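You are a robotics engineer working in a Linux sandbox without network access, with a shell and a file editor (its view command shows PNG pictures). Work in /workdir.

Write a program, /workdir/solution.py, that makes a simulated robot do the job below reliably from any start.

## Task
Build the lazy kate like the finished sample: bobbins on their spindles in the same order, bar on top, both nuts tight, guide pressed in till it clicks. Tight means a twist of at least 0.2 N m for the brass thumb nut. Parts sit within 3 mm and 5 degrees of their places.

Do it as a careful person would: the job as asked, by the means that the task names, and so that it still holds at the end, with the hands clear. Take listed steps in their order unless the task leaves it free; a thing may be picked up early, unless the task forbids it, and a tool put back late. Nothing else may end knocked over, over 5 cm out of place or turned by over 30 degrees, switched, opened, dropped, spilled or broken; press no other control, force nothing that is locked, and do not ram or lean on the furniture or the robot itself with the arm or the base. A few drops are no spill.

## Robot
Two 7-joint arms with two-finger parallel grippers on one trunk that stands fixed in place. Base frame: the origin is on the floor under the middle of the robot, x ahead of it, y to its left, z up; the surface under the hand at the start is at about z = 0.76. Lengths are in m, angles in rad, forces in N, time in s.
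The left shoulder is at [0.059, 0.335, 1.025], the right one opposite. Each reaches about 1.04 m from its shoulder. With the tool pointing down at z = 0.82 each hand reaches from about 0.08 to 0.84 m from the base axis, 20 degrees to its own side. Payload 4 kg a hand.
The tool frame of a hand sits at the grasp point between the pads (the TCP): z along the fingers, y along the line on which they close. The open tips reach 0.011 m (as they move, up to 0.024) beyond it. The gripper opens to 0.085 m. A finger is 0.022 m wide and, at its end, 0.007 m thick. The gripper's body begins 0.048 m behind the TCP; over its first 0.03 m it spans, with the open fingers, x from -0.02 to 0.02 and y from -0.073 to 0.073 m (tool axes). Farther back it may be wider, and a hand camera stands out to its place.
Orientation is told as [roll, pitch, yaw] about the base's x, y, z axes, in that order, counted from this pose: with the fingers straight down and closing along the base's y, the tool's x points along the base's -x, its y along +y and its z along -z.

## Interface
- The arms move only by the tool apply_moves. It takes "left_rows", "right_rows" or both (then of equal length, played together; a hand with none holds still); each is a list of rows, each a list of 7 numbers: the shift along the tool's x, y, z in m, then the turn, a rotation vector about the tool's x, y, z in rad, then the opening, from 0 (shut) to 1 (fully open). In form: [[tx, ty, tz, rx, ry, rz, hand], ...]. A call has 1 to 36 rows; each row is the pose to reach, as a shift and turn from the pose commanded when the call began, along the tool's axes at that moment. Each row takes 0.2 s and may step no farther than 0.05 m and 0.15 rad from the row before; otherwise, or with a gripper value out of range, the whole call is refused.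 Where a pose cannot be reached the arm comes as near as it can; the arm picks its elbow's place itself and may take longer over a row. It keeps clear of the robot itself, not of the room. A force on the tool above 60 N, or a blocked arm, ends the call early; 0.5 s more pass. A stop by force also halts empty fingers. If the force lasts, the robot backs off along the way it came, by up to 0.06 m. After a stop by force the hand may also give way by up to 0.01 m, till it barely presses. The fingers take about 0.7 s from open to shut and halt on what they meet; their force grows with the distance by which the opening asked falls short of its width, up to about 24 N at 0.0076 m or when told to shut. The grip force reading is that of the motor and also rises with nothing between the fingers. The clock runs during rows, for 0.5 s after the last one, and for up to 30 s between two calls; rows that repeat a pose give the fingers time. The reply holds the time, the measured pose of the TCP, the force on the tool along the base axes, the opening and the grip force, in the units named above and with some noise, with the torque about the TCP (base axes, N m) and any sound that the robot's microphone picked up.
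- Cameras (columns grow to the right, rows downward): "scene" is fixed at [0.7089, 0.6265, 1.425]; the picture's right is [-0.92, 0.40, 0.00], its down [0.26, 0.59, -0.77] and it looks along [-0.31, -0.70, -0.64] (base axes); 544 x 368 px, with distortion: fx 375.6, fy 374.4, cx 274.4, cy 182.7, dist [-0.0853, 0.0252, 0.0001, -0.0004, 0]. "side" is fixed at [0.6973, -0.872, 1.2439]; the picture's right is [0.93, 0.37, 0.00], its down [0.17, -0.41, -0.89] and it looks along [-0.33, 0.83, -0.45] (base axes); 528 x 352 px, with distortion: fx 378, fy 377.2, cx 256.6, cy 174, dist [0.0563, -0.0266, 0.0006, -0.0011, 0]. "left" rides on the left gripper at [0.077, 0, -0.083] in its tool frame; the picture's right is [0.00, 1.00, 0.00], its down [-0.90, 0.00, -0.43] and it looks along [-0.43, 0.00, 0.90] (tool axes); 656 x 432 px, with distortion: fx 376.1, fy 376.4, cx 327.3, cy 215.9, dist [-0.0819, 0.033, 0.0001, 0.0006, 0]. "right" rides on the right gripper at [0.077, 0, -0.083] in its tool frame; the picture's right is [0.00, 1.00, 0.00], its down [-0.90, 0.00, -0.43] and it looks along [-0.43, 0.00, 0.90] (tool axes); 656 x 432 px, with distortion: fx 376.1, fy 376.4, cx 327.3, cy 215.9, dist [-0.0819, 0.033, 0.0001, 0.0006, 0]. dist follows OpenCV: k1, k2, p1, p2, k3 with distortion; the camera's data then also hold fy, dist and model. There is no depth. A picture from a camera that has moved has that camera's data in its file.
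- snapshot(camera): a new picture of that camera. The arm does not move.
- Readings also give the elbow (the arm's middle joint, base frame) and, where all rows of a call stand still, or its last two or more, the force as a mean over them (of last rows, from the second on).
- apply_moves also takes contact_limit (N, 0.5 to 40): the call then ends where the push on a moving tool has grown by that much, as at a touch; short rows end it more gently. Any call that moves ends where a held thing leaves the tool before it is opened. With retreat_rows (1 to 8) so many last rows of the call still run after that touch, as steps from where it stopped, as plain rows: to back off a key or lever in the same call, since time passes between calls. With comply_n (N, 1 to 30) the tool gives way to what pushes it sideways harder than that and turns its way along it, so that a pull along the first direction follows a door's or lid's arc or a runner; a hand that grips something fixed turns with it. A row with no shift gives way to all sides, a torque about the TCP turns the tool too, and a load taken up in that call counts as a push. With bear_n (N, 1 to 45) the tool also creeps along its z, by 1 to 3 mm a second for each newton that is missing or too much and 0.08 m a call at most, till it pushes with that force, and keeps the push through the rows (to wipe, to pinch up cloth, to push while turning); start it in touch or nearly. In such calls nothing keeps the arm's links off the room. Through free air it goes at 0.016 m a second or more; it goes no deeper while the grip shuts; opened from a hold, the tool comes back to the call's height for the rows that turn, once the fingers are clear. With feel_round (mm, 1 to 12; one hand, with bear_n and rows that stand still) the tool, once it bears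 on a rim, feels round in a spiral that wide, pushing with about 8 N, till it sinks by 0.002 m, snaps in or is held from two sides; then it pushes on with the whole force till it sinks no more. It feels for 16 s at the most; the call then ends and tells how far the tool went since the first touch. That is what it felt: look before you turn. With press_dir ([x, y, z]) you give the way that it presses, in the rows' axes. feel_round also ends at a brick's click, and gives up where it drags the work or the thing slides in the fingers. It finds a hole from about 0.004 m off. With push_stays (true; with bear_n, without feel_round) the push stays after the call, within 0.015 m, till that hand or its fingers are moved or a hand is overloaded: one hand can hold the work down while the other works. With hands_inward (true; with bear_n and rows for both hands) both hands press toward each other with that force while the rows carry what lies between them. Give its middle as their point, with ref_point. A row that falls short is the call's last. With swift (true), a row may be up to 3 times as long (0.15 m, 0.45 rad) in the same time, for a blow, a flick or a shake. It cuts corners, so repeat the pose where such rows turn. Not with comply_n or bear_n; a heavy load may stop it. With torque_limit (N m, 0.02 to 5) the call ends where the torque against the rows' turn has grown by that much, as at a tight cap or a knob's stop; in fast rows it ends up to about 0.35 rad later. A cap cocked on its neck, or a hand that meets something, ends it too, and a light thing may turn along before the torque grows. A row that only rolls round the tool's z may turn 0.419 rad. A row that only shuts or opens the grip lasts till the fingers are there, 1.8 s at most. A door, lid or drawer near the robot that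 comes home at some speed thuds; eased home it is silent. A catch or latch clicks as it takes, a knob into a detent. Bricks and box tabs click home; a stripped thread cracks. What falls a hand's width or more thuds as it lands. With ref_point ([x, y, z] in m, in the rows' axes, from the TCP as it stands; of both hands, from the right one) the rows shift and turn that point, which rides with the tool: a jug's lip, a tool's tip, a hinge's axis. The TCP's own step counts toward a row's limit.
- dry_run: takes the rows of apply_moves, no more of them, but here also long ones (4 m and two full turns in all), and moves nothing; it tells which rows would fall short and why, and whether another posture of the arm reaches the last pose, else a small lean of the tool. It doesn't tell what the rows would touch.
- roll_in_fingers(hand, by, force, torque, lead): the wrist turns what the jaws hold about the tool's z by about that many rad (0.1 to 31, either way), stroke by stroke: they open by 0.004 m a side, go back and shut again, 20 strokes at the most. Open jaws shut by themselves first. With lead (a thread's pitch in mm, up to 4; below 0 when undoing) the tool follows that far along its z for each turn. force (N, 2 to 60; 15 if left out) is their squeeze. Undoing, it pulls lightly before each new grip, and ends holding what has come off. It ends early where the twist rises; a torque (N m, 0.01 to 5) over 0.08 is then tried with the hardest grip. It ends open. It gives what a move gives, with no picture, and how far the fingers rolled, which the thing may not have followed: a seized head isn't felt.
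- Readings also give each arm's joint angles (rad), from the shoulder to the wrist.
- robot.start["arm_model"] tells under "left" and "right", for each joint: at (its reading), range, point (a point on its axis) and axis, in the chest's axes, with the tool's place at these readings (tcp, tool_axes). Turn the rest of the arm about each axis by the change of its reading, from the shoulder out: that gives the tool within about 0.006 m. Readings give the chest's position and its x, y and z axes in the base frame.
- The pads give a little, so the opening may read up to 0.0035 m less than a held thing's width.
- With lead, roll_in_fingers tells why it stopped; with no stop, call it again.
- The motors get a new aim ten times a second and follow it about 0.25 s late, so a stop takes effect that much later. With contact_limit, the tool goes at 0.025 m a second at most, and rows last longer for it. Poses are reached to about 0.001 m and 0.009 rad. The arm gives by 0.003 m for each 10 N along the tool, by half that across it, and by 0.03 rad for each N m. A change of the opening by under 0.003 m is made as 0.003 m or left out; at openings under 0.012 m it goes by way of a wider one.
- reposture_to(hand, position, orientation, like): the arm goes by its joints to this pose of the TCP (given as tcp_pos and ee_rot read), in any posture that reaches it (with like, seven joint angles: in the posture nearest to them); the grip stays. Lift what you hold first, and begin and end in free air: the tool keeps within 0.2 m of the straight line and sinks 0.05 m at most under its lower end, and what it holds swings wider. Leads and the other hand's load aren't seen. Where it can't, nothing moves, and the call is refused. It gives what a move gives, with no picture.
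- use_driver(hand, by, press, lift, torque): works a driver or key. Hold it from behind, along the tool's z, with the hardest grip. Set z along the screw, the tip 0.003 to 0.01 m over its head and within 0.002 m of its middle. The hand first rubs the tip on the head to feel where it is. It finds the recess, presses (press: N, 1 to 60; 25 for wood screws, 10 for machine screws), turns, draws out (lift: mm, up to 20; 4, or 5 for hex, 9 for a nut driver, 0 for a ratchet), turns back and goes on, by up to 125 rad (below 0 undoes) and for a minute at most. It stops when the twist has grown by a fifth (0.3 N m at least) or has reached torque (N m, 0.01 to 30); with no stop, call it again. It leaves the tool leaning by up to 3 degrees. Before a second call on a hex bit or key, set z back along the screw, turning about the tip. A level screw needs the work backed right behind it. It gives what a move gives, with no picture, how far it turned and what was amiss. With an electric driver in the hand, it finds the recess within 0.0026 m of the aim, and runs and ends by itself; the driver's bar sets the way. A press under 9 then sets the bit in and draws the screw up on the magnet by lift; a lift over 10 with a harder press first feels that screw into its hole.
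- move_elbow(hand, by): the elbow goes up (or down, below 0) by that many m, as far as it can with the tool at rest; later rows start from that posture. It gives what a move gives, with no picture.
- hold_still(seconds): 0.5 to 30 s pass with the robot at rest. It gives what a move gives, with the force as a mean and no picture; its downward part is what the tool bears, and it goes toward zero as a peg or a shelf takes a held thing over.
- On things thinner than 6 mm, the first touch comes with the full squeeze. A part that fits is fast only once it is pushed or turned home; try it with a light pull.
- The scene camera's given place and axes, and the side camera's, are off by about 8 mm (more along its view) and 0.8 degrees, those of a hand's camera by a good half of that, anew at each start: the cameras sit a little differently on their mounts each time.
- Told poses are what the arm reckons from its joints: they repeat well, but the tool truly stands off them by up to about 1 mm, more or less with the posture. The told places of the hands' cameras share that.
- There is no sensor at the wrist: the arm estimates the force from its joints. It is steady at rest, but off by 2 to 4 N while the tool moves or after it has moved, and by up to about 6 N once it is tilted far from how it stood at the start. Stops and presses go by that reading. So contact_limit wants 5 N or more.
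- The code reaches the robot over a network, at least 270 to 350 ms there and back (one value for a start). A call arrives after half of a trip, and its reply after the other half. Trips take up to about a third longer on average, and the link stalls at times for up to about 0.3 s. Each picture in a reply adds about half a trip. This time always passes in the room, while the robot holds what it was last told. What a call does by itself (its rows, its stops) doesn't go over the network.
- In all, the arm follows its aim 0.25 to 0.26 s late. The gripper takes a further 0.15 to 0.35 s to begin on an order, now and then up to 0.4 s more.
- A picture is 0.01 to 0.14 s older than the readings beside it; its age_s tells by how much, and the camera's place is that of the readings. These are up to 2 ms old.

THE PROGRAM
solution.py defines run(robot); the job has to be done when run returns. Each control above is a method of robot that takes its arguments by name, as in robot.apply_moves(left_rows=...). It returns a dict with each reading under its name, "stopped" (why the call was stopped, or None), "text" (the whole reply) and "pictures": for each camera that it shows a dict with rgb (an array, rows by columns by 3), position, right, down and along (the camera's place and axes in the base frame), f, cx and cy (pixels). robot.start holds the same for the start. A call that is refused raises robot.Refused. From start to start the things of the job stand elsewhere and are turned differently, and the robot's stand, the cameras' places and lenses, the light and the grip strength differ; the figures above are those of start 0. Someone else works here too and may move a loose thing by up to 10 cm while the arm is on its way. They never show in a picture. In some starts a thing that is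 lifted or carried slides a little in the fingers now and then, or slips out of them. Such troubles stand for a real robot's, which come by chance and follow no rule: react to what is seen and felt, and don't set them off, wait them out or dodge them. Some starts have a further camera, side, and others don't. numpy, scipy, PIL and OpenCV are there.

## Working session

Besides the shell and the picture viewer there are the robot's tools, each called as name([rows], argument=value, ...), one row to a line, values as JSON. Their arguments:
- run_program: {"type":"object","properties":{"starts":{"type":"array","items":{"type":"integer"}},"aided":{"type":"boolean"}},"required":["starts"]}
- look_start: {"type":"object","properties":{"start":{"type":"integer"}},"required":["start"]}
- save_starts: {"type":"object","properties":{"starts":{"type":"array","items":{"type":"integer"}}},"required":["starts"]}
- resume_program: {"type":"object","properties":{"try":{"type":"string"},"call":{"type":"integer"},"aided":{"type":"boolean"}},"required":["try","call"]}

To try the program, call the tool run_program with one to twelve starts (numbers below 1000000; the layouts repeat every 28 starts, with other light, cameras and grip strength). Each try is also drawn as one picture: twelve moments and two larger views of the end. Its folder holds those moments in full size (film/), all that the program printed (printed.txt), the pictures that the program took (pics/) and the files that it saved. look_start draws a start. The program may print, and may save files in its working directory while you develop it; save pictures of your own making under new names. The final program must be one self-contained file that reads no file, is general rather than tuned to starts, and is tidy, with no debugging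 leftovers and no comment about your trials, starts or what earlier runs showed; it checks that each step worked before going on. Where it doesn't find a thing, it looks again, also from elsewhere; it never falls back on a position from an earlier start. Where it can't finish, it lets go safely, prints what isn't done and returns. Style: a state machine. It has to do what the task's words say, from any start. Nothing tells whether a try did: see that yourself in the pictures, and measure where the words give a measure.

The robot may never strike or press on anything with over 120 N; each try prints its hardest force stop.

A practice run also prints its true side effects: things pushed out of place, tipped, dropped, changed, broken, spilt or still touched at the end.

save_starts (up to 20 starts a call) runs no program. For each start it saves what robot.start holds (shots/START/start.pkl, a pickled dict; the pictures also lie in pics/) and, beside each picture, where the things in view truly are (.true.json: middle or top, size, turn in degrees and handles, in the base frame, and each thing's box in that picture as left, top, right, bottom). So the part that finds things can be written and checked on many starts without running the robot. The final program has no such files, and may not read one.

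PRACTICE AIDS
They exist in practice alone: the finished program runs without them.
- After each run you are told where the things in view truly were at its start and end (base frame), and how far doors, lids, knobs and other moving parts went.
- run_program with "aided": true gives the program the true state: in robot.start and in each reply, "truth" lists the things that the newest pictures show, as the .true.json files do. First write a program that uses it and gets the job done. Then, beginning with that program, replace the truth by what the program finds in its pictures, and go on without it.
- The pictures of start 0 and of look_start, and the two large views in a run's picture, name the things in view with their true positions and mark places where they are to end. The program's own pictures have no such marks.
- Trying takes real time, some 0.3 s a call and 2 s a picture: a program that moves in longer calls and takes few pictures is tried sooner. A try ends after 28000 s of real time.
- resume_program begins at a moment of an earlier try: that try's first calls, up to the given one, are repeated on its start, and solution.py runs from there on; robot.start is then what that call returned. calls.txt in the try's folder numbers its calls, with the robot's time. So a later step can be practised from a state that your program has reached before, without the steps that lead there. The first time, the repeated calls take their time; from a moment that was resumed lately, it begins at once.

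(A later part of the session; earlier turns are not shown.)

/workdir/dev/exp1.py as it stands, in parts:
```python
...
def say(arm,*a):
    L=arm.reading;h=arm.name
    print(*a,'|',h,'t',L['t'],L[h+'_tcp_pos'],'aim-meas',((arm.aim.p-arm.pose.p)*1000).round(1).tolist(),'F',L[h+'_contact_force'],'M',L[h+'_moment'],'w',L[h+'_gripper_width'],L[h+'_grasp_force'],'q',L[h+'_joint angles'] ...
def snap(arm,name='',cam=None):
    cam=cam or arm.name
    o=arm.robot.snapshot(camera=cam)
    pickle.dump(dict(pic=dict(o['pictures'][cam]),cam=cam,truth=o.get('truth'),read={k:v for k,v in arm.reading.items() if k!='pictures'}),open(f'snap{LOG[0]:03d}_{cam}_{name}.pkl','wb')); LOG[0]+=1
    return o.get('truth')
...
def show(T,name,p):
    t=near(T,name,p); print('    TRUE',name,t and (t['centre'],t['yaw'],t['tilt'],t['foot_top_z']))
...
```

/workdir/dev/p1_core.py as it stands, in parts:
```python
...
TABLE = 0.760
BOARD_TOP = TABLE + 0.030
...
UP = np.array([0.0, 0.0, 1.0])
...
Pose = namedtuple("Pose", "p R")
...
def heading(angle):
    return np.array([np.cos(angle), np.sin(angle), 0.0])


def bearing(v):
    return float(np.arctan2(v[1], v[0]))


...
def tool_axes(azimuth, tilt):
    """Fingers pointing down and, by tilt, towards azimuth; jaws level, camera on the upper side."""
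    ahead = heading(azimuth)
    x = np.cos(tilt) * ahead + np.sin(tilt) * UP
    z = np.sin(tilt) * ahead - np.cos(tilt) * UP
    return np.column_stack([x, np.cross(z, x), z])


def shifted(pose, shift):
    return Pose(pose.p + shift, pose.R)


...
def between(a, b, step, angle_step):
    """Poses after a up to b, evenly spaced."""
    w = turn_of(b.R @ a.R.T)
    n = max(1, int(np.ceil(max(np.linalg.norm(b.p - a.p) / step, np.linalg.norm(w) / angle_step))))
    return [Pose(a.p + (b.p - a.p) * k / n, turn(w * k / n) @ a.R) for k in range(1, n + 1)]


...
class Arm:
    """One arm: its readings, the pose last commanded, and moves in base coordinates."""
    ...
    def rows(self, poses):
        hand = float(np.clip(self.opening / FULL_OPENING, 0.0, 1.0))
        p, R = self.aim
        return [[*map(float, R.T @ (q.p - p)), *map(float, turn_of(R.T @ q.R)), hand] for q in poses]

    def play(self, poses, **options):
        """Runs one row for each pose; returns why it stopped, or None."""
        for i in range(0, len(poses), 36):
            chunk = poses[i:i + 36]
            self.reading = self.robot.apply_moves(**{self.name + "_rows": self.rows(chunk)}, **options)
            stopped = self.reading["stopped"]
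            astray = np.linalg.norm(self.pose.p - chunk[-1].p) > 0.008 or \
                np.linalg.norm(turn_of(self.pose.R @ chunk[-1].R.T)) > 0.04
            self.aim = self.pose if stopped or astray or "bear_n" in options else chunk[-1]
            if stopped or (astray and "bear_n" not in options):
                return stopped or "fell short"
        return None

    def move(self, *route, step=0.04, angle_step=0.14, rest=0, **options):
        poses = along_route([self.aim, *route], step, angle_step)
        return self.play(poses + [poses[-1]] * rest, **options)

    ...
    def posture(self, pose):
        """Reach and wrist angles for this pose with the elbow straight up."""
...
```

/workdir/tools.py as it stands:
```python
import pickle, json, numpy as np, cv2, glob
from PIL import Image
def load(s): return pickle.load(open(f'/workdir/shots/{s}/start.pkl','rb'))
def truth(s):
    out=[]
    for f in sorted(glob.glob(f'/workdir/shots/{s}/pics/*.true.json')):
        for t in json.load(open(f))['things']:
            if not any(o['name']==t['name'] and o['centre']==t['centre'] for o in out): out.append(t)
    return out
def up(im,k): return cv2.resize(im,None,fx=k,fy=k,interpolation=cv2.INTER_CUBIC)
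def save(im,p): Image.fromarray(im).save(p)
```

resume_program(try="008_start28", call=203, aided=true)

```text
start 28: the program ran to its end; ended at 608 s after 26 calls; force stops 0; side effects: kate guide is still touched; picture: runs/009_start28/film.png
truly, at the start (base frame, m): wooden spindle middle [0.628, 0.303, 0.84], turned -73.0 degrees; red bobbin middle [0.496, 0.077, 0.809], turned 10.0 degrees; wooden spindle middle [0.642, 0.255, 0.84], turned -73.0 degrees; yellow bobbin middle [0.484, 0.208, 0.809], turned -56.0 degrees; wooden spindle middle [0.657, 0.207, 0.84], turned -73.0 degrees; blue bobbin middle [0.468, 0.305, 0.809], turned -171.0 degrees; top bar middle [0.484, -0.348, 0.767], turned -90.0 degrees; brass thumb nut middle [0.513, -0.178, 0.768], turned -10.0 degrees; brass thumb nut middle [0.462, -0.038, 0.768], turned -155.0 degrees; white thread guide middle [0.564, 0.222, 0.788], turned -47.0 degrees; spindle stand middle [0.65, 0.231, 0.776], turned -73.0 degrees; lazy kate base middle [0.613, -0.06, 0.842], turned -90.0 degrees; finished sample kate middle [0.633, -0.365, 0.854], turned -90.0 degrees
truly, at the end (base frame, m): wooden spindle middle [0.635, 0.008, 0.843], turned -79.0 degrees; red bobbin middle [0.635, 0.009, 0.838], turned -19.0 degrees; wooden spindle middle [0.635, -0.06, 0.843], turned -79.0 degrees; yellow bobbin middle [0.634, -0.059, 0.838], turned -62.0 degrees; wooden spindle middle [0.635, -0.128, 0.843], turned -86.0 degrees; blue bobbin middle [0.636, -0.127, 0.838], turned -148.0 degrees; top bar middle [0.635, -0.06, 0.904], turned -90.0 degrees; brass thumb nut middle [0.635, -0.175, 0.919], turned -37.0 degrees; brass thumb nut middle [0.635, 0.055, 0.923], turned 91.0 degrees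; white thread guide middle [0.577, -0.06, 0.802], turned -24.0 degrees; lazy kate base middle [0.614, -0.06, 0.842], turned -90.0 degrees; ball winder core middle [0.84, -0.03, 0.807], turned -90.0 degrees; spindle stand middle [0.65, 0.23, 0.776], turned -73.0 degrees; finished sample kate middle [0.633, -0.365, 0.854], turned -90.0 degrees; ball winder core middle [0.9, -0.11, 0.807], turned -90.0 degrees; empty spool middle [0.9, 0.11, 0.811], turned -90.0 degrees
4, -0.623] None {}
    TRUE guide ([0.577, -0.06, 0.802], -24.0, 0, [0.774, 0.83])
down 0.025 | left t 597.1 [0.5736, -0.0586, 0.8278] aim-meas [0.0, -0.2, -5.6] F [-1.0, 0.7, 12.6] M [0.31, 0.19, 0.19] w 0.0188 41.0 q [1.023, 0.798, 0.4, 1.632, 0.023, 0.304, -0.623] None {}
    TRUE guide ([0.577, -0.06, 0.802], -24.0, 0, [0.774, 0.83])
down 0.028 | left t 599.2 [0.5736, -0.0585, 0.8277] aim-meas [0.0, 0.0, 0.0] F [-2.9, 2.4, 17.0] M [0.26, 0.19, 0.16] w 0.0188 40.5 q [1.023, 0.798, 0.4, 1.632, 0.023, 0.3, -0.625] None {}
    TRUE guide ([0.577, -0.06, 0.802], -24.0, 0, [0.774, 0.83])
t: 599.2
left_tcp_pos: [0.5736, -0.0585, 0.8277]
left_ee_rot: [0.003, 0.531, 2.944]
left_contact_force: [-2.9, 2.4, 17.0]
left_mean force: [-2.88, 2.43, 16.97]
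left_moment: [0.26, 0.19, 0.16]
left_gripper_width: 0.0188
left_grasp_force: 40.5
left_joint angles: [1.023, 0.798, 0.4, 1.632, 0.023, 0.3, -0.625]
left_elbow: [0.2229, 0.074, 1.317]
right_tcp_pos: [0.4504, -0.3982, 1.0814]
right_ee_rot: [0.009, 0.199, -2.643]
right_contact_force: [0.8, -1.1, 0.9]
right_mean force: [0.68, -1.08, 1.03]
right_moment: [0.12, 0.16, 0.23]
right_gripper_width: 0.0404
right_grasp_force: 0.0
right_joint angles: [-0.501, 0.106, -0.248, 1.656, -0.11, 1.234, 0.784]
right_elbow: [0.095, -0.356, 1.443]
left joints allow a turn about the tool's z of: [4.712, -3.491]
chest position: [-0.0004, -0.0, 1.0248]
chest axes: [[1.0, 0.0, 0.0004], [0.0, 1.0, -0.0001], [-0.0004, 0.0001, 1.0]]
pull 0.019 | left t 601.1 [0.5737, -0.0586, 0.8277] aim-meas [-0.1, -0.2, 0.5] F [-2.3, 1.9, 15.1] M [0.28, 0.16, 0.15] w 0.0188 41.1 q [1.023, 0.799, 0.4, 1.628, 0.023, 0.307, -0.623] None {}
    TRUE guide ([0.577, -0.06, 0.802], -24.0, 0, [0.774, 0.83])
pull 0.017 | left t 603.2 [0.5737, -0.0586, 0.8278] aim-meas [-0.1, -0.2, 2.4] F [-1.3, 1.5, 13.1] M [0.25, 0.23, 0.13] w 0.0188 41.1 q [1.023, 0.799, 0.398, 1.627, 0.023, 0.309, -0.623] None {}
    TRUE guide ([0.577, -0.06, 0.802], -24.0, 0, [0.774, 0.83])
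pull 0.015 | left t 605.3 [0.5738, -0.0586, 0.8278] aim-meas [-0.2, -0.2, 4.4] F [-0.3, 0.7, 10.2] M [0.22, 0.22, 0.12] w 0.0188 40.3 q [1.021, 0.799, 0.398, 1.627, 0.023, 0.311, -0.623] None {}
    TRUE guide ([0.577, -0.06, 0.802], -24.0, 0, [0.774, 0.83])
pull 0.012 | left t 607.4 [0.5738, -0.0587, 0.8279] aim-meas [-0.2, -0.1, 7.3] F [0.8, -0.1, 7.3] M [0.21, 0.2, 0.12] w 0.0188 41.1 q [1.021, 0.798, 0.398, 1.627, 0.023, 0.312, -0.623] None {}
    TRUE guide ([0.577, -0.06, 0.802], -24.0, 0, [0.774, 0.83])
end
```

```bash
cd /workdir && head -40 runs/009_start28/printed.txt | sed 's/ q \[[^]]*\]//' | cut -c1-300
```

```text
down12 | left t 582.2 [0.5738, -0.0586, 0.8343] aim-meas [-0.2, -0.2, 0.9] F [2.3, -2.4, -0.2] M [0.37, 0.22, 0.19] w 0.0188 41.3 None {}
04
right_grasp_force: 0.1
right_joint angles: [-0.501, 0.106, -0.248, 1.656, -0.11, 1.234, 0.784]
right_elbow: [0.095, -0.356, 1.443]
left joints allow a turn about the tool's z of: [4.538, -3.316]
chest position: [0.0, -0.0001, 1.0248]
chest axes: [[1.0, 0.0, 0.0], [0.0, 1.0, 0.0], [0.0, 0.0, 1.0]]
    TRUE guide ([0.577, -0.06, 0.809], -24.0, 1, [0.781, 0.837])
down 0.015 | left t 584.3 [0.5736, -0.0589, 0.8313] aim-meas [0.0, 0.1, 0.9] F [0.8, -2.2, -0.3] M [0.34, 0.03, 0.23] w 0.0188 40.2 None {}
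    TRUE guide ([0.577, -0.06, 0.806], -24.0, 1, [0.778, 0.834])
down 0.017 | left t 586.4 [0.5739, -0.0587, 0.8295] aim-meas [-0.3, -0.1, 0.7] F [1.0, -1.0, -0.5] M [0.19, -0.01, 0.19] w 0.0188 40.9 None {}
    TRUE guide ([0.577, -0.06, 0.804], -24.0, 1, [0.776, 0.832])
down 0.018 | left t 588.3 [0.5739, -0.0588, 0.8282] aim-meas [-0.3, 0.0, 1.0] F [0.9, -1.5, -0.1] M [0.27, 0.07, 0.24] w 0.0188 40.8 None {}
    TRUE guide ([0.577, -0.06, 0.803], -24.0, 0, [0.775, 0.831])
down 0.019 | left t 591.0 [0.5736, -0.0586, 0.8277] aim-meas [0.0, -0.2, 0.5] F [2.3, -1.4, 2.4] M [0.12, 0.1, 0.16] w 0.0188 40.7 None {}
    TRUE guide ([0.577, -0.06, 0.802], -24.0, 0, [0.774, 0.83])
down 0.02 | left t 592.9 [0.5736, -0.0587, 0.8277] aim-meas [0.0, -0.1, -0.5] F [1.7, -0.8, 5.2] M [0.17, 0.15, 0.18] w 0.0188 40.4 None {}
    TRUE guide ([0.577, -0.06, 0.802], -24.0, 0, [0.774, 0.83])
down 0.022 | left t 595.0 [0.5737, -0.0587, 0.8277] aim-meas [-0.1, -0.1, -2.5] F [0.8, -0.1, 8.2] M [0.2, 0.16, 0.17] w 0.0188 40.5 None {}
    TRUE guide ([0.577, -0.06, 0.802], -24.0, 0, [0.774, 0.83])
down 0.025 | left t 597.1 [0.5736, -0.0586, 0.8278] aim-meas [0.0, -0.2, -5.6] F [-1.0, 0.7, 12.6] M [0.31, 0.19, 0.19] w 0.0188 41.0 None {}
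    TRUE guide ([0.577, -0.06, 0.802], -24.0, 0, [0.774, 0.83])
down 0.028 | left t 599.2 [0.5736, -0.0585, 0.8277] aim-meas [0.0, 0.0, 0.0] F [-2.9, 2.4, 17.0] M [0.26, 0.19, 0.16] w 0.0188 40.5 None {}
    TRUE guide ([0.577, -0.06, 0.802], -24.0, 0, [0.774, 0.83])
t: 599.2
left_tcp_pos: [0.5736, -0.0585, 0.8277]
left_ee_rot: [0.003, 0.531, 2.944]
left_contact_force: [-2.9, 2.4, 17.0]
left_mean force: [-2.88, 2.43, 16.97]
left_moment: [0.26, 0.19, 0.16]
left_gripper_width: 0.0188
left_grasp_force: 40.5
left_joint angles: [1.023, 0.798, 0.4, 1.632, 0.023, 0.3, -0.625]
left_elbow: [0.2229, 0.074, 1.317]
right_tcp_pos: [0.4504, -0.3982, 1.0814]
right_ee_rot: [0.009, 0.199, -2.643]
right_contact_force: [0.8, -1.1, 0.9]
right_mean force: [0.68, -1.08, 1.03]
right_moment: [0.12, 0.16, 0.23]
```

View /workdir/runs/009_start28/film.png

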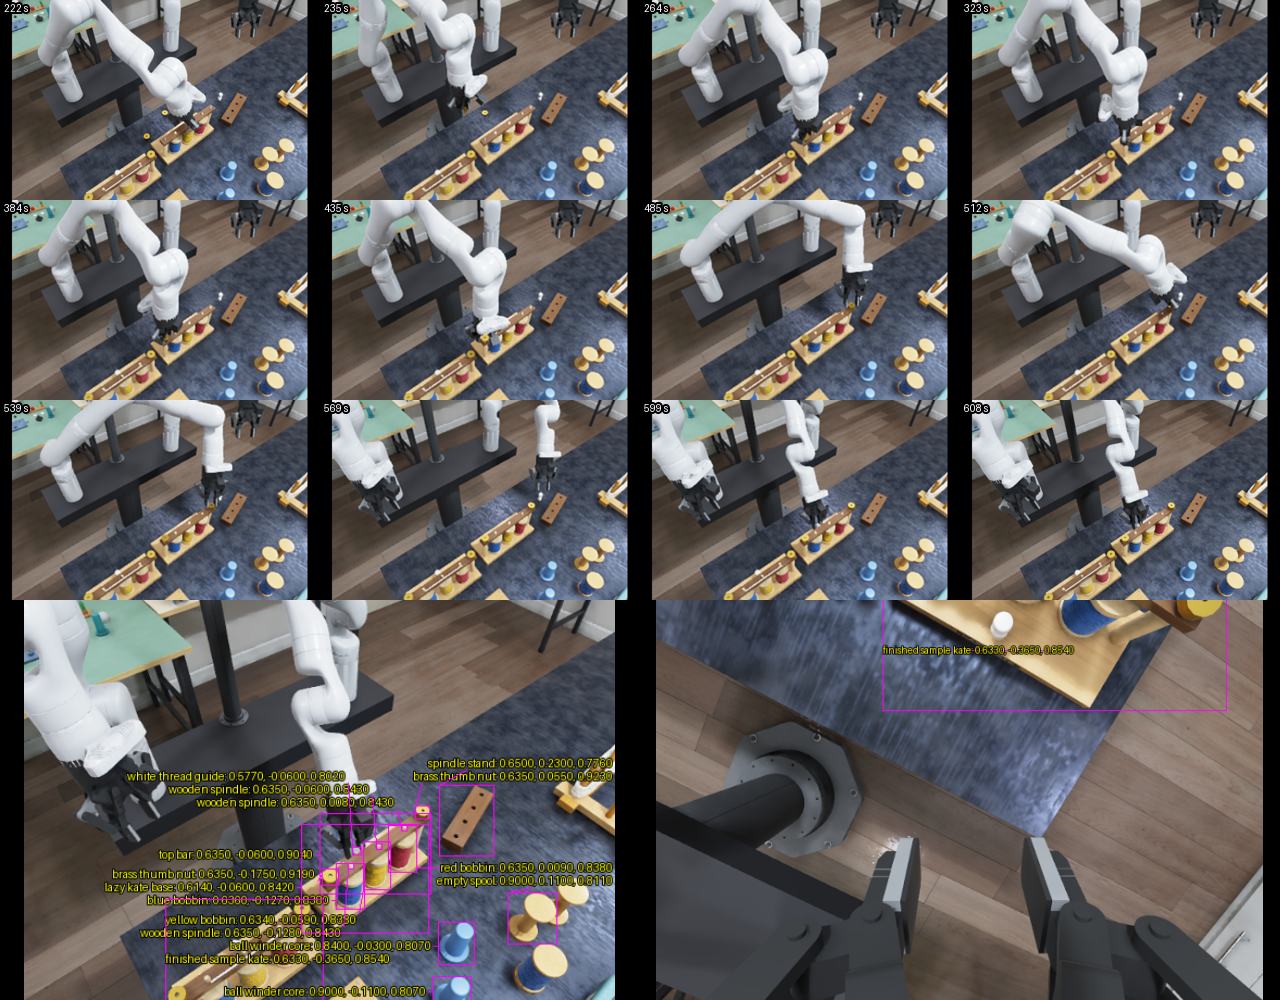

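```bash
cd /workdir && cat > tmp/run.py <<'E'
def raw(A,q,**o):
    poses=between(A.aim,q,0.002,0.1); poses+= [poses[-1]]*2
    A.reading=A.robot.apply_moves(**{A.name+'_rows':A.rows(poses)},**o); A.aim=A.pose if A.reading['stopped'] else q
    print('   text:',[l for l in A.reading['text'].split('\n') if not l.startswith(('left','right','chest','t:'))])
def run(robot):
    A=Arm(robot,'left'); A.opening=0
    h=np.array([0.577,-0.06,0.8])
    t=A.aim
    for d in (0.019,0.022,0.012,0.019,0.028,0.012,0.019,0.032,0.036,0.040,0.044,0.019,0.015,0.012,0.008):
        raw(A,shifted(t,-UP*d)); say(A,'at',d);  show(snap(A,'in'),'guide',h)
    print('end')
E
cat dev/p1_core.py dev/exp1.py tmp/run.py > solution.py
```

```text
(no output)
```

resume_program(try="008_start28", call=203, aided=true)

```text
start 28: the program ran to its end; ended at 621 s after 30 calls; force stops 0; side effects: kate guide is still touched; picture: runs/010_start28/film.png
truly, at the start (base frame, m): wooden spindle middle [0.628, 0.303, 0.84], turned -73.0 degrees; red bobbin middle [0.496, 0.077, 0.809], turned 10.0 degrees; wooden spindle middle [0.642, 0.255, 0.84], turned -73.0 degrees; yellow bobbin middle [0.484, 0.208, 0.809], turned -56.0 degrees; wooden spindle middle [0.657, 0.207, 0.84], turned -73.0 degrees; blue bobbin middle [0.468, 0.305, 0.809], turned -171.0 degrees; top bar middle [0.484, -0.348, 0.767], turned -90.0 degrees; brass thumb nut middle [0.513, -0.178, 0.768], turned -10.0 degrees; brass thumb nut middle [0.462, -0.038, 0.768], turned -155.0 degrees; white thread guide middle [0.564, 0.222, 0.788], turned -47.0 degrees; spindle stand middle [0.65, 0.231, 0.776], turned -73.0 degrees; lazy kate base middle [0.613, -0.06, 0.842], turned -90.0 degrees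; finished sample kate middle [0.633, -0.365, 0.854], turned -90.0 degrees
truly, at the end (base frame, m): wooden spindle middle [0.638, 0.009, 0.844], turned -79.0 degrees; red bobbin middle [0.637, 0.01, 0.839], turned -19.0 degrees; wooden spindle middle [0.637, -0.06, 0.844], turned -79.0 degrees; yellow bobbin middle [0.636, -0.059, 0.839], turned -62.0 degrees; wooden spindle middle [0.637, -0.127, 0.844], turned -87.0 degrees; blue bobbin middle [0.638, -0.127, 0.839], turned -149.0 degrees; top bar middle [0.639, -0.059, 0.905], turned -90.0 degrees; brass thumb nut middle [0.64, -0.175, 0.92], turned -37.0 degrees; brass thumb nut middle [0.641, 0.055, 0.923], turned 91.0 degrees; white thread guide middle [0.578, -0.059, 0.804], turned -24.0 degrees; lazy kate base middle [0.616, -0.059, 0.844], turned -90.0 degrees; ball winder core middle [0.84, -0.03, 0.807], turned -90.0 degrees; spindle stand middle [0.65, 0.23, 0.776], turned -73.0 degrees; finished sample kate middle [0.633, -0.365, 0.854], turned -90.0 degrees; ball winder core middle [0.9, -0.11, 0.807], turned -90.0 degrees; empty spool middle [0.9, 0.11, 0.811], turned -90.0 degrees
7, -0.06, 0.809], -24.0, 0, [0.781, 0.837])
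   text: []
at 0.019 | left t 599.4 [0.5738, -0.0589, 0.8278] aim-meas [-0.2, 0.1, 0.4] F [0.5, -0.9, 0.6] M [0.2, 0.1, 0.19] w 0.0188 41.0 q [1.021, 0.798, 0.398, 1.627, 0.023, 0.311, -0.621] None {}
    TRUE guide ([0.577, -0.06, 0.802], -24.0, 0, [0.774, 0.83])
   text: []
at 0.032 | left t 602.5 [0.5737, -0.0588, 0.8275] aim-meas [-0.1, 0.0, -12.3] F [-6.1, 4.1, 19.7] M [0.35, 0.25, 0.2] w 0.0188 40.4 q [1.023, 0.798, 0.4, 1.632, 0.021, 0.302, -0.623] None {}
    TRUE guide ([0.577, -0.06, 0.802], -24.0, 0, [0.774, 0.83])
   text: ['heard: snap']
at 0.036 | left t 604.8 [0.5736, -0.0586, 0.8267] aim-meas [0.0, -0.2, -15.5] F [-7.5, 5.2, 24.6] M [0.43, 0.35, 0.21] w 0.0188 41.2 q [1.023, 0.799, 0.4, 1.634, 0.021, 0.297, -0.625] None {'heard': 'snap'}
    TRUE guide ([0.577, -0.06, 0.801], -24.0, 0, [0.773, 0.829])
   text: []
at 0.04 | left t 607.1 [0.5736, -0.0586, 0.8267] aim-meas [0.0, -0.2, -19.5] F [-9.9, 6.9, 30.5] M [0.47, 0.4, 0.22] w 0.0188 40.5 q [1.025, 0.801, 0.403, 1.635, 0.021, 0.295, -0.627] None {}
    TRUE guide ([0.577, -0.06, 0.801], -24.0, 0, [0.773, 0.829])
   text: []
at 0.044 | left t 609.4 [0.5735, -0.0586, 0.8267] aim-meas [0.1, -0.2, -23.5] F [-12.1, 8.5, 36.3] M [0.53, 0.44, 0.27] w 0.0188 40.6 q [1.026, 0.801, 0.405, 1.637, 0.019, 0.291, -0.628] None {}
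    TRUE guide ([0.577, -0.06, 0.801], -24.0, 0, [0.773, 0.829])
   text: []
at 0.019 | left t 613.7 [0.5736, -0.0586, 0.8267] aim-meas [0.0, -0.2, 1.5] F [0.2, -1.3, -1.5] M [0.02, -0.04, 0.33] w 0.0188 41.0 q [1.028, 0.799, 0.405, 1.637, 0.019, 0.297, -0.628] None {}
    TRUE guide ([0.577, -0.06, 0.801], -24.0, 0, [0.773, 0.829])
   text: []
at 0.015 | left t 616.0 [0.5742, -0.0585, 0.8274] aim-meas [-0.6, -0.3, 4.8] F [1.3, -1.8, -11.2] M [0.03, 0.2, 0.23] w 0.0188 41.0 q [1.018, 0.796, 0.394, 1.628, 0.019, 0.307, -0.62] None {}
    TRUE guide ([0.577, -0.06, 0.802], -24.0, 0, [0.774, 0.83])
   text: []
at 0.012 | left t 618.1 [0.5746, -0.0587, 0.8285] aim-meas [-1.0, -0.1, 6.7] F [1.6, -2.3, -15.0] M [-0.08, 0.46, 0.14] w 0.0188 40.9 q [1.005, 0.794, 0.384, 1.618, 0.017, 0.325, -0.613] None {}
    TRUE guide ([0.578, -0.06, 0.803], -24.0, 1, [0.774, 0.831])
   text: []
at 0.008 | left t 620.4 [0.5748, -0.0582, 0.8301] aim-meas [-1.2, -0.6, 9.1] F [3.3, -3.6, -19.1] M [0.09, 0.59, 0.04] w 0.0184 40.8 q [0.998, 0.791, 0.375, 1.611, 0.017, 0.339, -0.604] None {}
    TRUE guide ([0.578, -0.059, 0.804], -24.0, 2, [0.776, 0.833])
end
```

```bash
cd /workdir && cat runs/010_start28/printed.txt | sed 's/ q \[[^]]*\]//' | cut -c1-300
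```

```text
   text: []
at 0.019 | left t 583.2 [0.5739, -0.0588, 0.8281] aim-meas [-0.3, 0.0, 0.1] F [1.1, -2.2, 1.3] M [0.38, 0.19, 0.22] w 0.0188 41.4 None {}
    TRUE guide ([0.577, -0.06, 0.802], -24.0, 1, [0.774, 0.83])
   text: []
at 0.022 | left t 585.3 [0.5739, -0.0588, 0.828] aim-meas [-0.3, 0.0, -2.8] F [0.5, -1.7, 5.2] M [0.32, 0.11, 0.21] w 0.0188 40.2 None {}
    TRUE guide ([0.577, -0.06, 0.802], -24.0, 0, [0.774, 0.83])
   text: []
at 0.012 | left t 588.2 [0.5737, -0.0586, 0.8348] aim-meas [-0.1, -0.2, 0.4] F [1.2, -2.1, -1.6] M [0.31, 0.07, 0.06] w 0.0188 40.9 None {}
    TRUE guide ([0.577, -0.06, 0.809], -24.0, 1, [0.781, 0.837])
   text: []
at 0.019 | left t 590.7 [0.5737, -0.0589, 0.8278] aim-meas [-0.1, 0.1, 0.4] F [0.6, -1.3, 1.6] M [0.18, 0.09, 0.16] w 0.0188 40.8 None {}
    TRUE guide ([0.577, -0.06, 0.802], -24.0, 0, [0.774, 0.83])
   text: []
at 0.028 | left t 593.4 [0.5737, -0.0589, 0.8276] aim-meas [-0.1, 0.1, -8.4] F [-3.8, 2.1, 14.6] M [0.31, 0.22, 0.18] w 0.0188 40.7 None {}
    TRUE guide ([0.577, -0.06, 0.802], -24.0, 0, [0.774, 0.83])
   text: []
at 0.012 | left t 596.9 [0.5737, -0.0588, 0.8349] aim-meas [-0.1, 0.0, 0.3] F [0.8, -0.9, -1.4] M [0.17, -0.01, 0.06] w 0.0188 40.4 None {}
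    TRUE guide ([0.577, -0.06, 0.809], -24.0, 0, [0.781, 0.837])
   text: []
at 0.019 | left t 599.4 [0.5738, -0.0589, 0.8278] aim-meas [-0.2, 0.1, 0.4] F [0.5, -0.9, 0.6] M [0.2, 0.1, 0.19] w 0.0188 41.0 None {}
    TRUE guide ([0.577, -0.06, 0.802], -24.0, 0, [0.774, 0.83])
   text: []
at 0.032 | left t 602.5 [0.5737, -0.0588, 0.8275] aim-meas [-0.1, 0.0, -12.3] F [-6.1, 4.1, 19.7] M [0.35, 0.25, 0.2] w 0.0188 40.4 None {}
    TRUE guide ([0.577, -0.06, 0.802], -24.0, 0, [0.774, 0.83])
   text: ['heard: snap']
at 0.036 | left t 604.8 [0.5736, -0.0586, 0.8267] aim-meas [0.0, -0.2, -15.5] F [-7.5, 5.2, 24.6] M [0.43, 0.35, 0.21] w 0.0188 41.2 None {'heard': 'snap'}
    TRUE guide ([0.577, -0.06, 0.801], -24.0, 0, [0.773, 0.829])
   text: []
at 0.04 | left t 607.1 [0.5736, -0.0586, 0.8267] aim-meas [0.0, -0.2, -19.5] F [-9.9, 6.9, 30.5] M [0.47, 0.4, 0.22] w 0.0188 40.5 None {}
    TRUE guide ([0.577, -0.06, 0.801], -24.0, 0, [0.773, 0.829])
   text: []
at 0.044 | left t 609.4 [0.5735, -0.0586, 0.8267] aim-meas [0.1, -0.2, -23.5] F [-12.1, 8.5, 36.3] M [0.53, 0.44, 0.27] w 0.0188 40.6 None {}
    TRUE guide ([0.577, -0.06, 0.801], -24.0, 0, [0.773, 0.829])
   text: []
at 0.019 | left t 613.7 [0.5736, -0.0586, 0.8267] aim-meas [0.0, -0.2, 1.5] F [0.2, -1.3, -1.5] M [0.02, -0.04, 0.33] w 0.0188 41.0 None {}
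    TRUE guide ([0.577, -0.06, 0.801], -24.0, 0, [0.773, 0.829])
   text: []
at 0.015 | left t 616.0 [0.5742, -0.0585, 0.8274] aim-meas [-0.6, -0.3, 4.8] F [1.3, -1.8, -11.2] M [0.03, 0.2, 0.23] w 0.0188 41.0 None {}
    TRUE guide ([0.577, -0.06, 0.802], -24.0, 0, [0.774, 0.83])
   text: []
at 0.012 | left t 618.1 [0.5746, -0.0587, 0.8285] aim-meas [-1.0, -0.1, 6.7] F [1.6, -2.3, -15.0] M [-0.08, 0.46, 0.14] w 0.0188 40.9 None {}
    TRUE guide ([0.578, -0.06, 0.803], -24.0, 1, [0.774, 0.831])
   text: []
at 0.008 | left t 620.4 [0.5748, -0.0582, 0.8301] aim-meas [-1.2, -0.6, 9.1] F [3.3, -3.6, -19.1] M [0.09, 0.59, 0.04] w 0.0184 40.8 None {}
    TRUE guide ([0.578, -0.059, 0.804], -24.0, 2, [0.776, 0.833])
end
```

```bash
cd /workdir && python3 -c "
from tools import *
s=load(0)
for k,v in s['arm_model'].items():
    print(k, v if not isinstance(v,dict) else '')
    if isinstance(v,dict):
        for a,b in v.items(): print('  ',a,b)
print([k for k in s.keys()])
import collections
for i in range(28):
    T=truth(i); b=[t for t in T if t['name']=='lazy kate base'][0]['centre']
    S=load(i)
    print(i,b[:2],list(S['pictures']),S['left_tcp_pos'],S['right_tcp_pos'],S['chest position'])
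"

```

```text
left 
   at [-0.16197, 0.14992, -0.55571, 1.52908, 0.07906, 1.4858, 2.74645]
   range [[-3.05433, 3.05433], [-2.19911, 2.19911], [-3.05433, 3.05433], [0.03491, 2.53073], [-3.05433, 3.05433], [-2.04204, 2.04204], [-3.05433, 3.05433]]
   point [[0.06, 0.33, -0.1284], [0.0591, 0.3353, 0.0], [0.0891, 0.3467, 0.208], [0.1177, 0.3458, 0.4165], [0.3069, 0.26, 0.3992], [0.4043, 0.2191, 0.3902], [0.4041, 0.219, 0.2227]]
   axis [[0.0, 0.0, -1.0], [-0.1613, 0.9869, 0.0], [0.1474, 0.0241, 0.9888], [0.3778, 0.9225, -0.0788], [0.9194, -0.3839, -0.0855], [0.3853, 0.9228, 0.0], [-0.0006, 0.0002, -1.0]]
   slides [False, False, False, False, False, False, False]
   tcp [0.404, 0.219, 0.0807]
   tool_axes [[-1.0, 0.0004, 0.0006], [0.0004, 1.0, 0.0002], [-0.0006, 0.0002, -1.0]]
right 
   at [-0.01012, 0.35413, -0.67911, 1.48231, 0.2227, 1.38317, 2.46161]
   range [[-3.05433, 3.05433], [-2.19911, 2.19911], [-3.05433, 3.05433], [0.03491, 2.53073], [-3.05433, 3.05433], [-2.04204, 2.04204], [-3.05433, 3.05433]]
   point [[0.06, -0.33, -0.1284], [0.0599, -0.3354, 0.0], [0.1328, -0.3425, 0.1973], [0.2021, -0.3382, 0.396], [0.3576, -0.2044, 0.3587], [0.4384, -0.1388, 0.339], [0.4383, -0.1385, 0.1715]]
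   axis [[0.0, 0.0, 1.0], [0.0101, 0.9999, 0.0], [-0.3468, 0.0035, -0.9379], [-0.5812, 0.7841, 0.2178], [-0.7639, -0.6179, 0.1859], [-0.6288, 0.7776, 0.0007], [0.0, -0.0009, 1.0]]
   slides [False, False, False, False, False, False, False]
   tcp [0.4383, -0.1384, 0.0295]
   tool_axes [[-1.0, 0.0, 0.0], [0.0, 1.0, 0.0009], [0.0, 0.0009, -1.0]]
['stopped', 'text', 't', 'left_tcp_pos', 'left_ee_rot', 'left_contact_force', 'left_moment', 'left_gripper_width', 'left_grasp_force', 'left_joint angles', 'left_elbow', 'right_tcp_pos', 'right_ee_rot', 'right_contact_force', 'right_moment', 'right_gripper_width', 'right_grasp_force', 'right_joint angles', 'right_elbow', 'chest position', 'chest axes', 'pictures', 'arm_model']
0 [0.613, -0.06] ['scene', 'right', 'left', 'side'] [0.4041, 0.219, 1.1056] [0.4383, -0.1384, 1.0542] [-0.0, 0.0, 1.025]
1 [0.664, 0.09] ['scene', 'right', 'left', 'side'] [0.2267, 0.6334, 1.0544] [0.452, -0.086, 1.0756] [0.0, -0.0, 1.0248]Traceback (most recent call last):
  File "<string>", line 11, in <module>
    T=truth(i); b=[t for t in T if t['name']=='lazy kate base'][0]['centre']
                  ~~~~~~~~~~~~~~~~~~~~~~~~~~~~~~~~~~~~~~~~~~~~~^^^
IndexError: list index out of range
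```

```bash
cd /workdir && python3 -c "
from tools import *
for i in range(28):
    T=truth(i); b=[t['centre'][:2] for t in T if t['name']=='lazy kate base']
    S=load(i)
    print(i,b,len(S['pictures']),S['left_tcp_pos'],S['left_ee_rot'],S['right_tcp_pos'],S['right_ee_rot'],S['chest position'],len(T))
"

```

```text
0 [[0.613, -0.06]] 4 [0.4041, 0.219, 1.1056] [0.0, 0.0, 0.0] [0.4383, -0.1384, 1.0542] [0.002, 0.0, 0.0] [-0.0, 0.0, 1.025] 13
1 [[0.664, 0.09]] 4 [0.2267, 0.6334, 1.0544] [0.0, -0.002, -0.002] [0.452, -0.086, 1.0756] [0.0, 0.0, 0.0] [0.0, -0.0, 1.0248] 12
2 [] 4 [0.3521, 0.7026, 1.0378] [0.002, 0.0, -0.002] [0.435, -0.1493, 1.0893] [0.0, 0.0, 0.0] [0.0001, 0.0, 1.0248] 10
3 [[0.713, -0.01]] 4 [0.3681, 0.6906, 1.0145] [0.002, 0.001, -0.002] [0.4499, -0.0938, 1.0749] [0.0, 0.0, 0.0] [0.0001, 0.0, 1.025] 11
4 [[0.614, -0.06]] 4 [0.4817, 0.2513, 1.0517] [0.0, 0.0, 0.0] [0.4119, -0.2046, 1.0818] [0.002, -0.002, 0.0] [-0.0001, 0.0002, 1.0248] 13
5 [[0.664, 0.04]] 4 [0.3871, 0.2479, 1.1129] [0.0, 0.0, 0.0] [0.3737, -0.0459, 1.0923] [0.0, 0.002, -0.002] [-0.0001, -0.0, 1.0249] 12
6 [[0.664, -0.01]] 4 [0.4744, 0.2648, 1.0316] [0.002, 0.0, -0.005] [0.4199, -0.1878, 1.1091] [0.0, 0.002, -0.002] [-0.0001, -0.0002, 1.0247] 13
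7 [[0.713, -0.06]] 4 [0.4234, 0.1783, 1.075] [0.0, -0.002, -0.003] [0.5154, -0.1725, 1.0369] [0.0, 0.0, 0.0] [-0.0001, -0.0002, 1.0247] 13
8 [[0.713, -0.11]] 4 [0.3375, 0.5423, 1.0917] [0.0, -0.002, 0.0] [0.411, -0.2063, 1.0956] [0.002, 0.0, 0.0] [0.0, -0.0, 1.0248] 11
9 [[0.664, 0.09]] 4 [0.2519, 0.6212, 1.1145] [-0.002, 0.002, -0.002] [0.4459, -0.1133, 1.0722] [0.0, 0.0, 0.0] [0.0001, 0.0, 1.0248] 12
10 [[0.664, 0.04]] 4 [0.443, 0.3153, 1.069] [0.0, -0.002, 0.0] [0.511, -0.1836, 1.0401] [0.0, 0.0, 0.0] [-0.0, 0.0001, 1.0247] 14
11 [[0.663, -0.01]] 4 [0.4641, 0.2829, 1.0732] [0.0, 0.0, 0.0] [0.5158, -0.1712, 1.0256] [0.0, 0.0, 0.0] [0.0, 0.0001, 1.0248] 13
12 [[0.713, -0.01]] 4 [0.2886, 0.5928, 1.0691] [-0.002, 0.0, 0.0] [0.5043, -0.2031, 1.0121] [0.0, -0.002, 0.0] [-0.0, -0.0001, 1.025] 12
13 [[0.664, 0.04]] 4 [0.2731, 0.6065, 1.1173] [0.0, 0.0, 0.0] [0.4472, -0.1059, 1.0448] [0.0, 0.0, 0.0] [0.0, -0.0, 1.0246] 12
14 [[0.714, 0.09]] 4 [0.4546, 0.2964, 1.0778] [0.004, 0.0, -0.002] [0.3747, -0.0328, 1.0957] [0.0, 0.0, 0.0] [-0.0002, 0.0, 1.0248] 12
15 [[0.713, -0.01]] 4 [0.4844, 0.2461, 1.0669] [0.0, 0.0, 0.0] [0.4506, -0.0914, 1.0394] [0.0, 0.0, 0.0] [0.0, 0.0002, 1.0246] 13
16 [] 4 [0.4088, 0.2106, 1.0811] [0.0, -0.003, 0.001] [0.4282, -0.1671, 1.1061] [0.0, 0.0, 0.0] [0.0002, -0.0, 1.0248] 11
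17 [[0.713, -0.06]] 4 [0.4117, 0.2053, 1.0989] [0.0, -0.001, 0.0] [0.513, -0.1788, 1.0206] [0.0, 0.0, 0.0] [-0.0, -0.0, 1.0248] 13
18 [[0.614, 0.04]] 4 [0.4775, 0.4062, 1.0844] [0.0, 0.0, 0.0] [0.4471, -0.1061, 1.0943] [0.0, 0.0, 0.0] [-0.0001, -0.0, 1.0247] 13
19 [[0.613, -0.06]] 4 [0.4673, 0.2772, 1.0892] [0.0, 0.0, 0.0] [0.4487, -0.1005, 1.0434] [0.0, 0.0, 0.0] [-0.0, 0.0001, 1.0251] 13
20 [[0.663, -0.01]] 4 [0.4106, 0.2069, 1.1112] [0.0, 0.0, 0.0] [0.4511, -0.0893, 1.0714] [0.0, 0.0, 0.0] [-0.0001, 0.0, 1.0248] 13
21 [[0.663, -0.06]] 4 [0.4062, 0.2149, 1.1027] [0.0, 0.0, -0.002] [0.4206, -0.1861, 1.1195] [0.0, -0.002, 0.0] [-0.0, -0.0002, 1.0245] 13
22 [[0.663, -0.01]] 4 [0.3789, 0.2613, 1.1204] [0.002, -0.002, 0.0] [0.4325, -0.1556, 1.102] [0.0, 0.0, 0.0] [-0.0, -0.0001, 1.0251] 12
23 [[0.664, -0.01]] 4 [0.4915, 0.2323, 1.03] [0.002, 0.0, 0.0] [0.4418, -0.1265, 1.0706] [0.002, -0.002, 0.001] [0.0, -0.0002, 1.0248] 13
24 [[0.713, -0.01]] 4 [0.5146, 0.3581, 1.0226] [0.0, 0.0, 0.0] [0.4486, -0.1013, 1.115] [0.0, 0.0, -0.002] [0.0001, -0.0, 1.025] 12
25 [[0.664, -0.01]] 4 [0.5065, 0.3068, 1.0741] [-0.002, -0.002, 0.0] [0.4443, -0.1174, 1.0496] [-0.002, -0.002, 0.004] [0.0, -0.0, 1.0249] 13
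26 [[0.714, 0.04]] 4 [0.3821, 0.2557, 1.1147] [0.0, 0.0, 0.0] [0.4553, -0.0614, 1.1109] [0.0, 0.0, 0.0] [-0.0001, -0.0, 1.0247] 11
27 [[0.713, -0.06]] 4 [0.416, 0.196, 1.0868] [0.002, 0.0, 0.0] [0.5227, -0.1458, 1.0152] [0.003, 0.0, 0.002] [-0.0, 0.0001, 1.0247] 13
```

```bash
cd /workdir && ls runs/008_start28/pics | head -12; ls runs/008_start28/pics | wc -l; f=$(ls runs/008_start28/pics/*left*.json | grep -v true | tail -1); cat $f; df -h . | tail -1; du -sh runs; python3 -c "
from tools import *
for i in range(0,28,3):
    S=load(i); print(i,S['pictures']['scene']['position'],S['pictures']['side']['position'],{k:v for k,v in S['pictures']['left'].items() if k in('f','fy','cx','cy','dist')},S['pictures']['left']['rgb'].shape)
"
```

```text
148_right.json
148_right.png
151_right.json
151_right.png
154_right.json
154_right.png
156_right.json
156_right.png
158_right.json
158_right.png
161_right.json
161_right.png
68
{"position": [0.5577, -0.0635, 0.9566], "right": [-0.2015, -0.9795, 0.0012], "down": [-0.9769, 0.2009, -0.0724], "along": [0.0706, -0.0158, -0.9974], "f": 376.1, "cx": 327.3, "cy": 215.9, "fy": 376.4, "dist": [-0.0819, 0.033, 0.0001, 0.0006, 0], "model": "radial", "age_s": 0.072}/dev/vda        252G  1.8G   80G   3% /
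259M	runs
0 [0.7089 0.6265 1.425 ] [ 0.6973 -0.872   1.2439] {'f': 376.1, 'cx': 327.3, 'cy': 215.9, 'fy': 376.4, 'dist': array([-0.0819,  0.033 ,  0.0001,  0.0006,  0.    ])} (432, 656, 3)
3 [ 1.1065 -0.1806  1.7476] [1.0801 0.9158 1.3294] {'f': 376.1, 'cx': 327.3, 'cy': 215.9, 'fy': 376.4, 'dist': array([-0.0819,  0.033 ,  0.0001,  0.0006,  0.    ])} (432, 656, 3)
6 [ 0.5231 -0.5538  1.6806] [0.1735 0.8978 1.1517] {'f': 376.1, 'cx': 327.3, 'cy': 215.9, 'fy': 376.4, 'dist': array([-0.0819,  0.033 ,  0.0001,  0.0006,  0.    ])} (432, 656, 3)
9 [0.636  0.9821 1.4642] [-0.0068  0.9493  1.2717] {'f': 376.1, 'cx': 327.3, 'cy': 215.9, 'fy': 376.4, 'dist': array([-0.0819,  0.033 ,  0.0001,  0.0006,  0.    ])} (432, 656, 3)
12 [1.1836 0.1258 1.7366] [0.9813 0.8925 1.3525] {'f': 376.1, 'cx': 327.3, 'cy': 215.9, 'fy': 376.4, 'dist': array([-0.0819,  0.033 ,  0.0001,  0.0006,  0.    ])} (432, 656, 3)
15 [ 1.0906 -0.5373  1.4546] [0.2575 0.9155 1.0912] {'f': 376.1, 'cx': 327.3, 'cy': 215.9, 'fy': 376.4, 'dist': array([-0.0819,  0.033 ,  0.0001,  0.0006,  0.    ])} (432, 656, 3)
18 [ 1.1634 -0.3897  1.9391] [ 1.1556 -0.9076  1.4508] {'f': 376.1, 'cx': 327.3, 'cy': 215.9, 'fy': 376.4, 'dist': array([-0.0819,  0.033 ,  0.0001,  0.0006,  0.    ])} (432, 656, 3)
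21 [0.7467 1.0689 1.5786] [1.3183 0.408  1.1125] {'f': 376.1, 'cx': 327.3, 'cy': 215.9, 'fy': 376.4, 'dist': array([-0.0819,  0.033 ,  0.0001,  0.0006,  0.    ])} (432, 656, 3)
24 [ 1.1272 -0.5282  1.3832] [0.1411 0.8395 1.1159] {'f': 376.1, 'cx': 327.3, 'cy': 215.9, 'fy': 376.4, 'dist': array([-0.0819,  0.033 ,  0.0001,  0.0006,  0.    ])} (432, 656, 3)
27 [ 0.9938 -0.5061  1.5741] [ 0.349  -0.9122  1.1661] {'f': 376.1, 'cx': 327.3, 'cy': 215.9, 'fy': 376.4, 'dist': array([-0.0819,  0.033 ,  0.0001,  0.0006,  0.    ])} (432, 656, 3)
```

```bash
cd /workdir && python3 - <<'E'
import re
s=open('dev/p1_core.py').read()
a=s.index('    def play(self'); b=s.index('    def move(self')
s=s[:a]+'''    def play(self, poses, **options):
        """Runs one row for each pose; returns why it stopped, or None."""
        for i in range(0, len(poses), 36):
            chunk = poses[i:i + 36]
            self.reading = self.robot.apply_moves(**{self.name + "_rows": self.rows(chunk)}, **options)
            stopped = self.reading["stopped"]
            self.aim = self.pose if stopped or "bear_n" in options else chunk[-1]
            if stopped:
                return stopped
        return None

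'''+s[b:]
open('dev/p1_core.py','w').write(s)
E
cat > tmp/run.py <<'E'
CAM=np.array([0.077,0,-0.083])
def view_pose(target,az,tilt,dist,lead=0.17):
    R=tool_axes(az,tilt)
    a=tilt-0.445+lead
    d=np.sin(a)*heading(az)-np.cos(a)*UP
    return Pose(target-dist*d-R@CAM,R)
def run(robot):
    L,Rr=Arm(robot,'left'),Arm(robot,'right')
    T=list(robot.start['truth'])
    for A in (L,Rr):
        s=A.side
        A.move(Pose(np.array([0.42,0.36*s,1.08]),tool_axes(np.pi,0)),Pose(np.array([0.42,0.40*s,1.08]),tool_axes(-s*np.pi/2,0.1)),Pose(np.array([0.44,0.45*s,1.08]),tool_axes(0,0.445))); say(A,'flip')
    for A,pts in ((L,[(0.48,0.5),(0.62,0.36),(0.48,0.22),(0.62,0.08)]),(Rr,[(0.48,-0.44),(0.60,-0.30),(0.48,-0.16),(0.60,-0.02)])):
        for x,y in pts:
            A.move(view_pose(np.array([x,y,TABLE]),0,0.445,0.42,0),rest=1); say(A,'survey'); T+=snap(A,'survey')
        b=[t for t in T if t['name']=='lazy kate base'][0]['centre']; b=np.array([b[0]+0.005,b[1],BOARD_TOP])
        az=bearing(b-A.shoulder)
        for daz,tilt,dist in ((0,0.5,0.31),(0.9,0.6,0.32),(-0.9,0.6,0.32),(0,0.95,0.34)):
            A.move(view_pose(b,az+daz,tilt,dist),rest=1); say(A,'calib',np.round(A.posture(A.aim),2).tolist()); snap(A,'calib')
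        A.move(Pose(np.array([0.44,0.45*A.side,1.08]),tool_axes(0,0.445)))
    print('.'*700)
E
python3 - <<'E'
s=open('/workdir/dev/exp1.py').read()
s=s.replace("pic=dict(o['pictures'][cam])","pic=dict(o['pictures'][cam])")
open('/workdir/dev/exp1.py','w').write(s)
E
cat dev/p1_core.py dev/exp1.py tmp/run.py > solution.py
```

```text
(no output)
```

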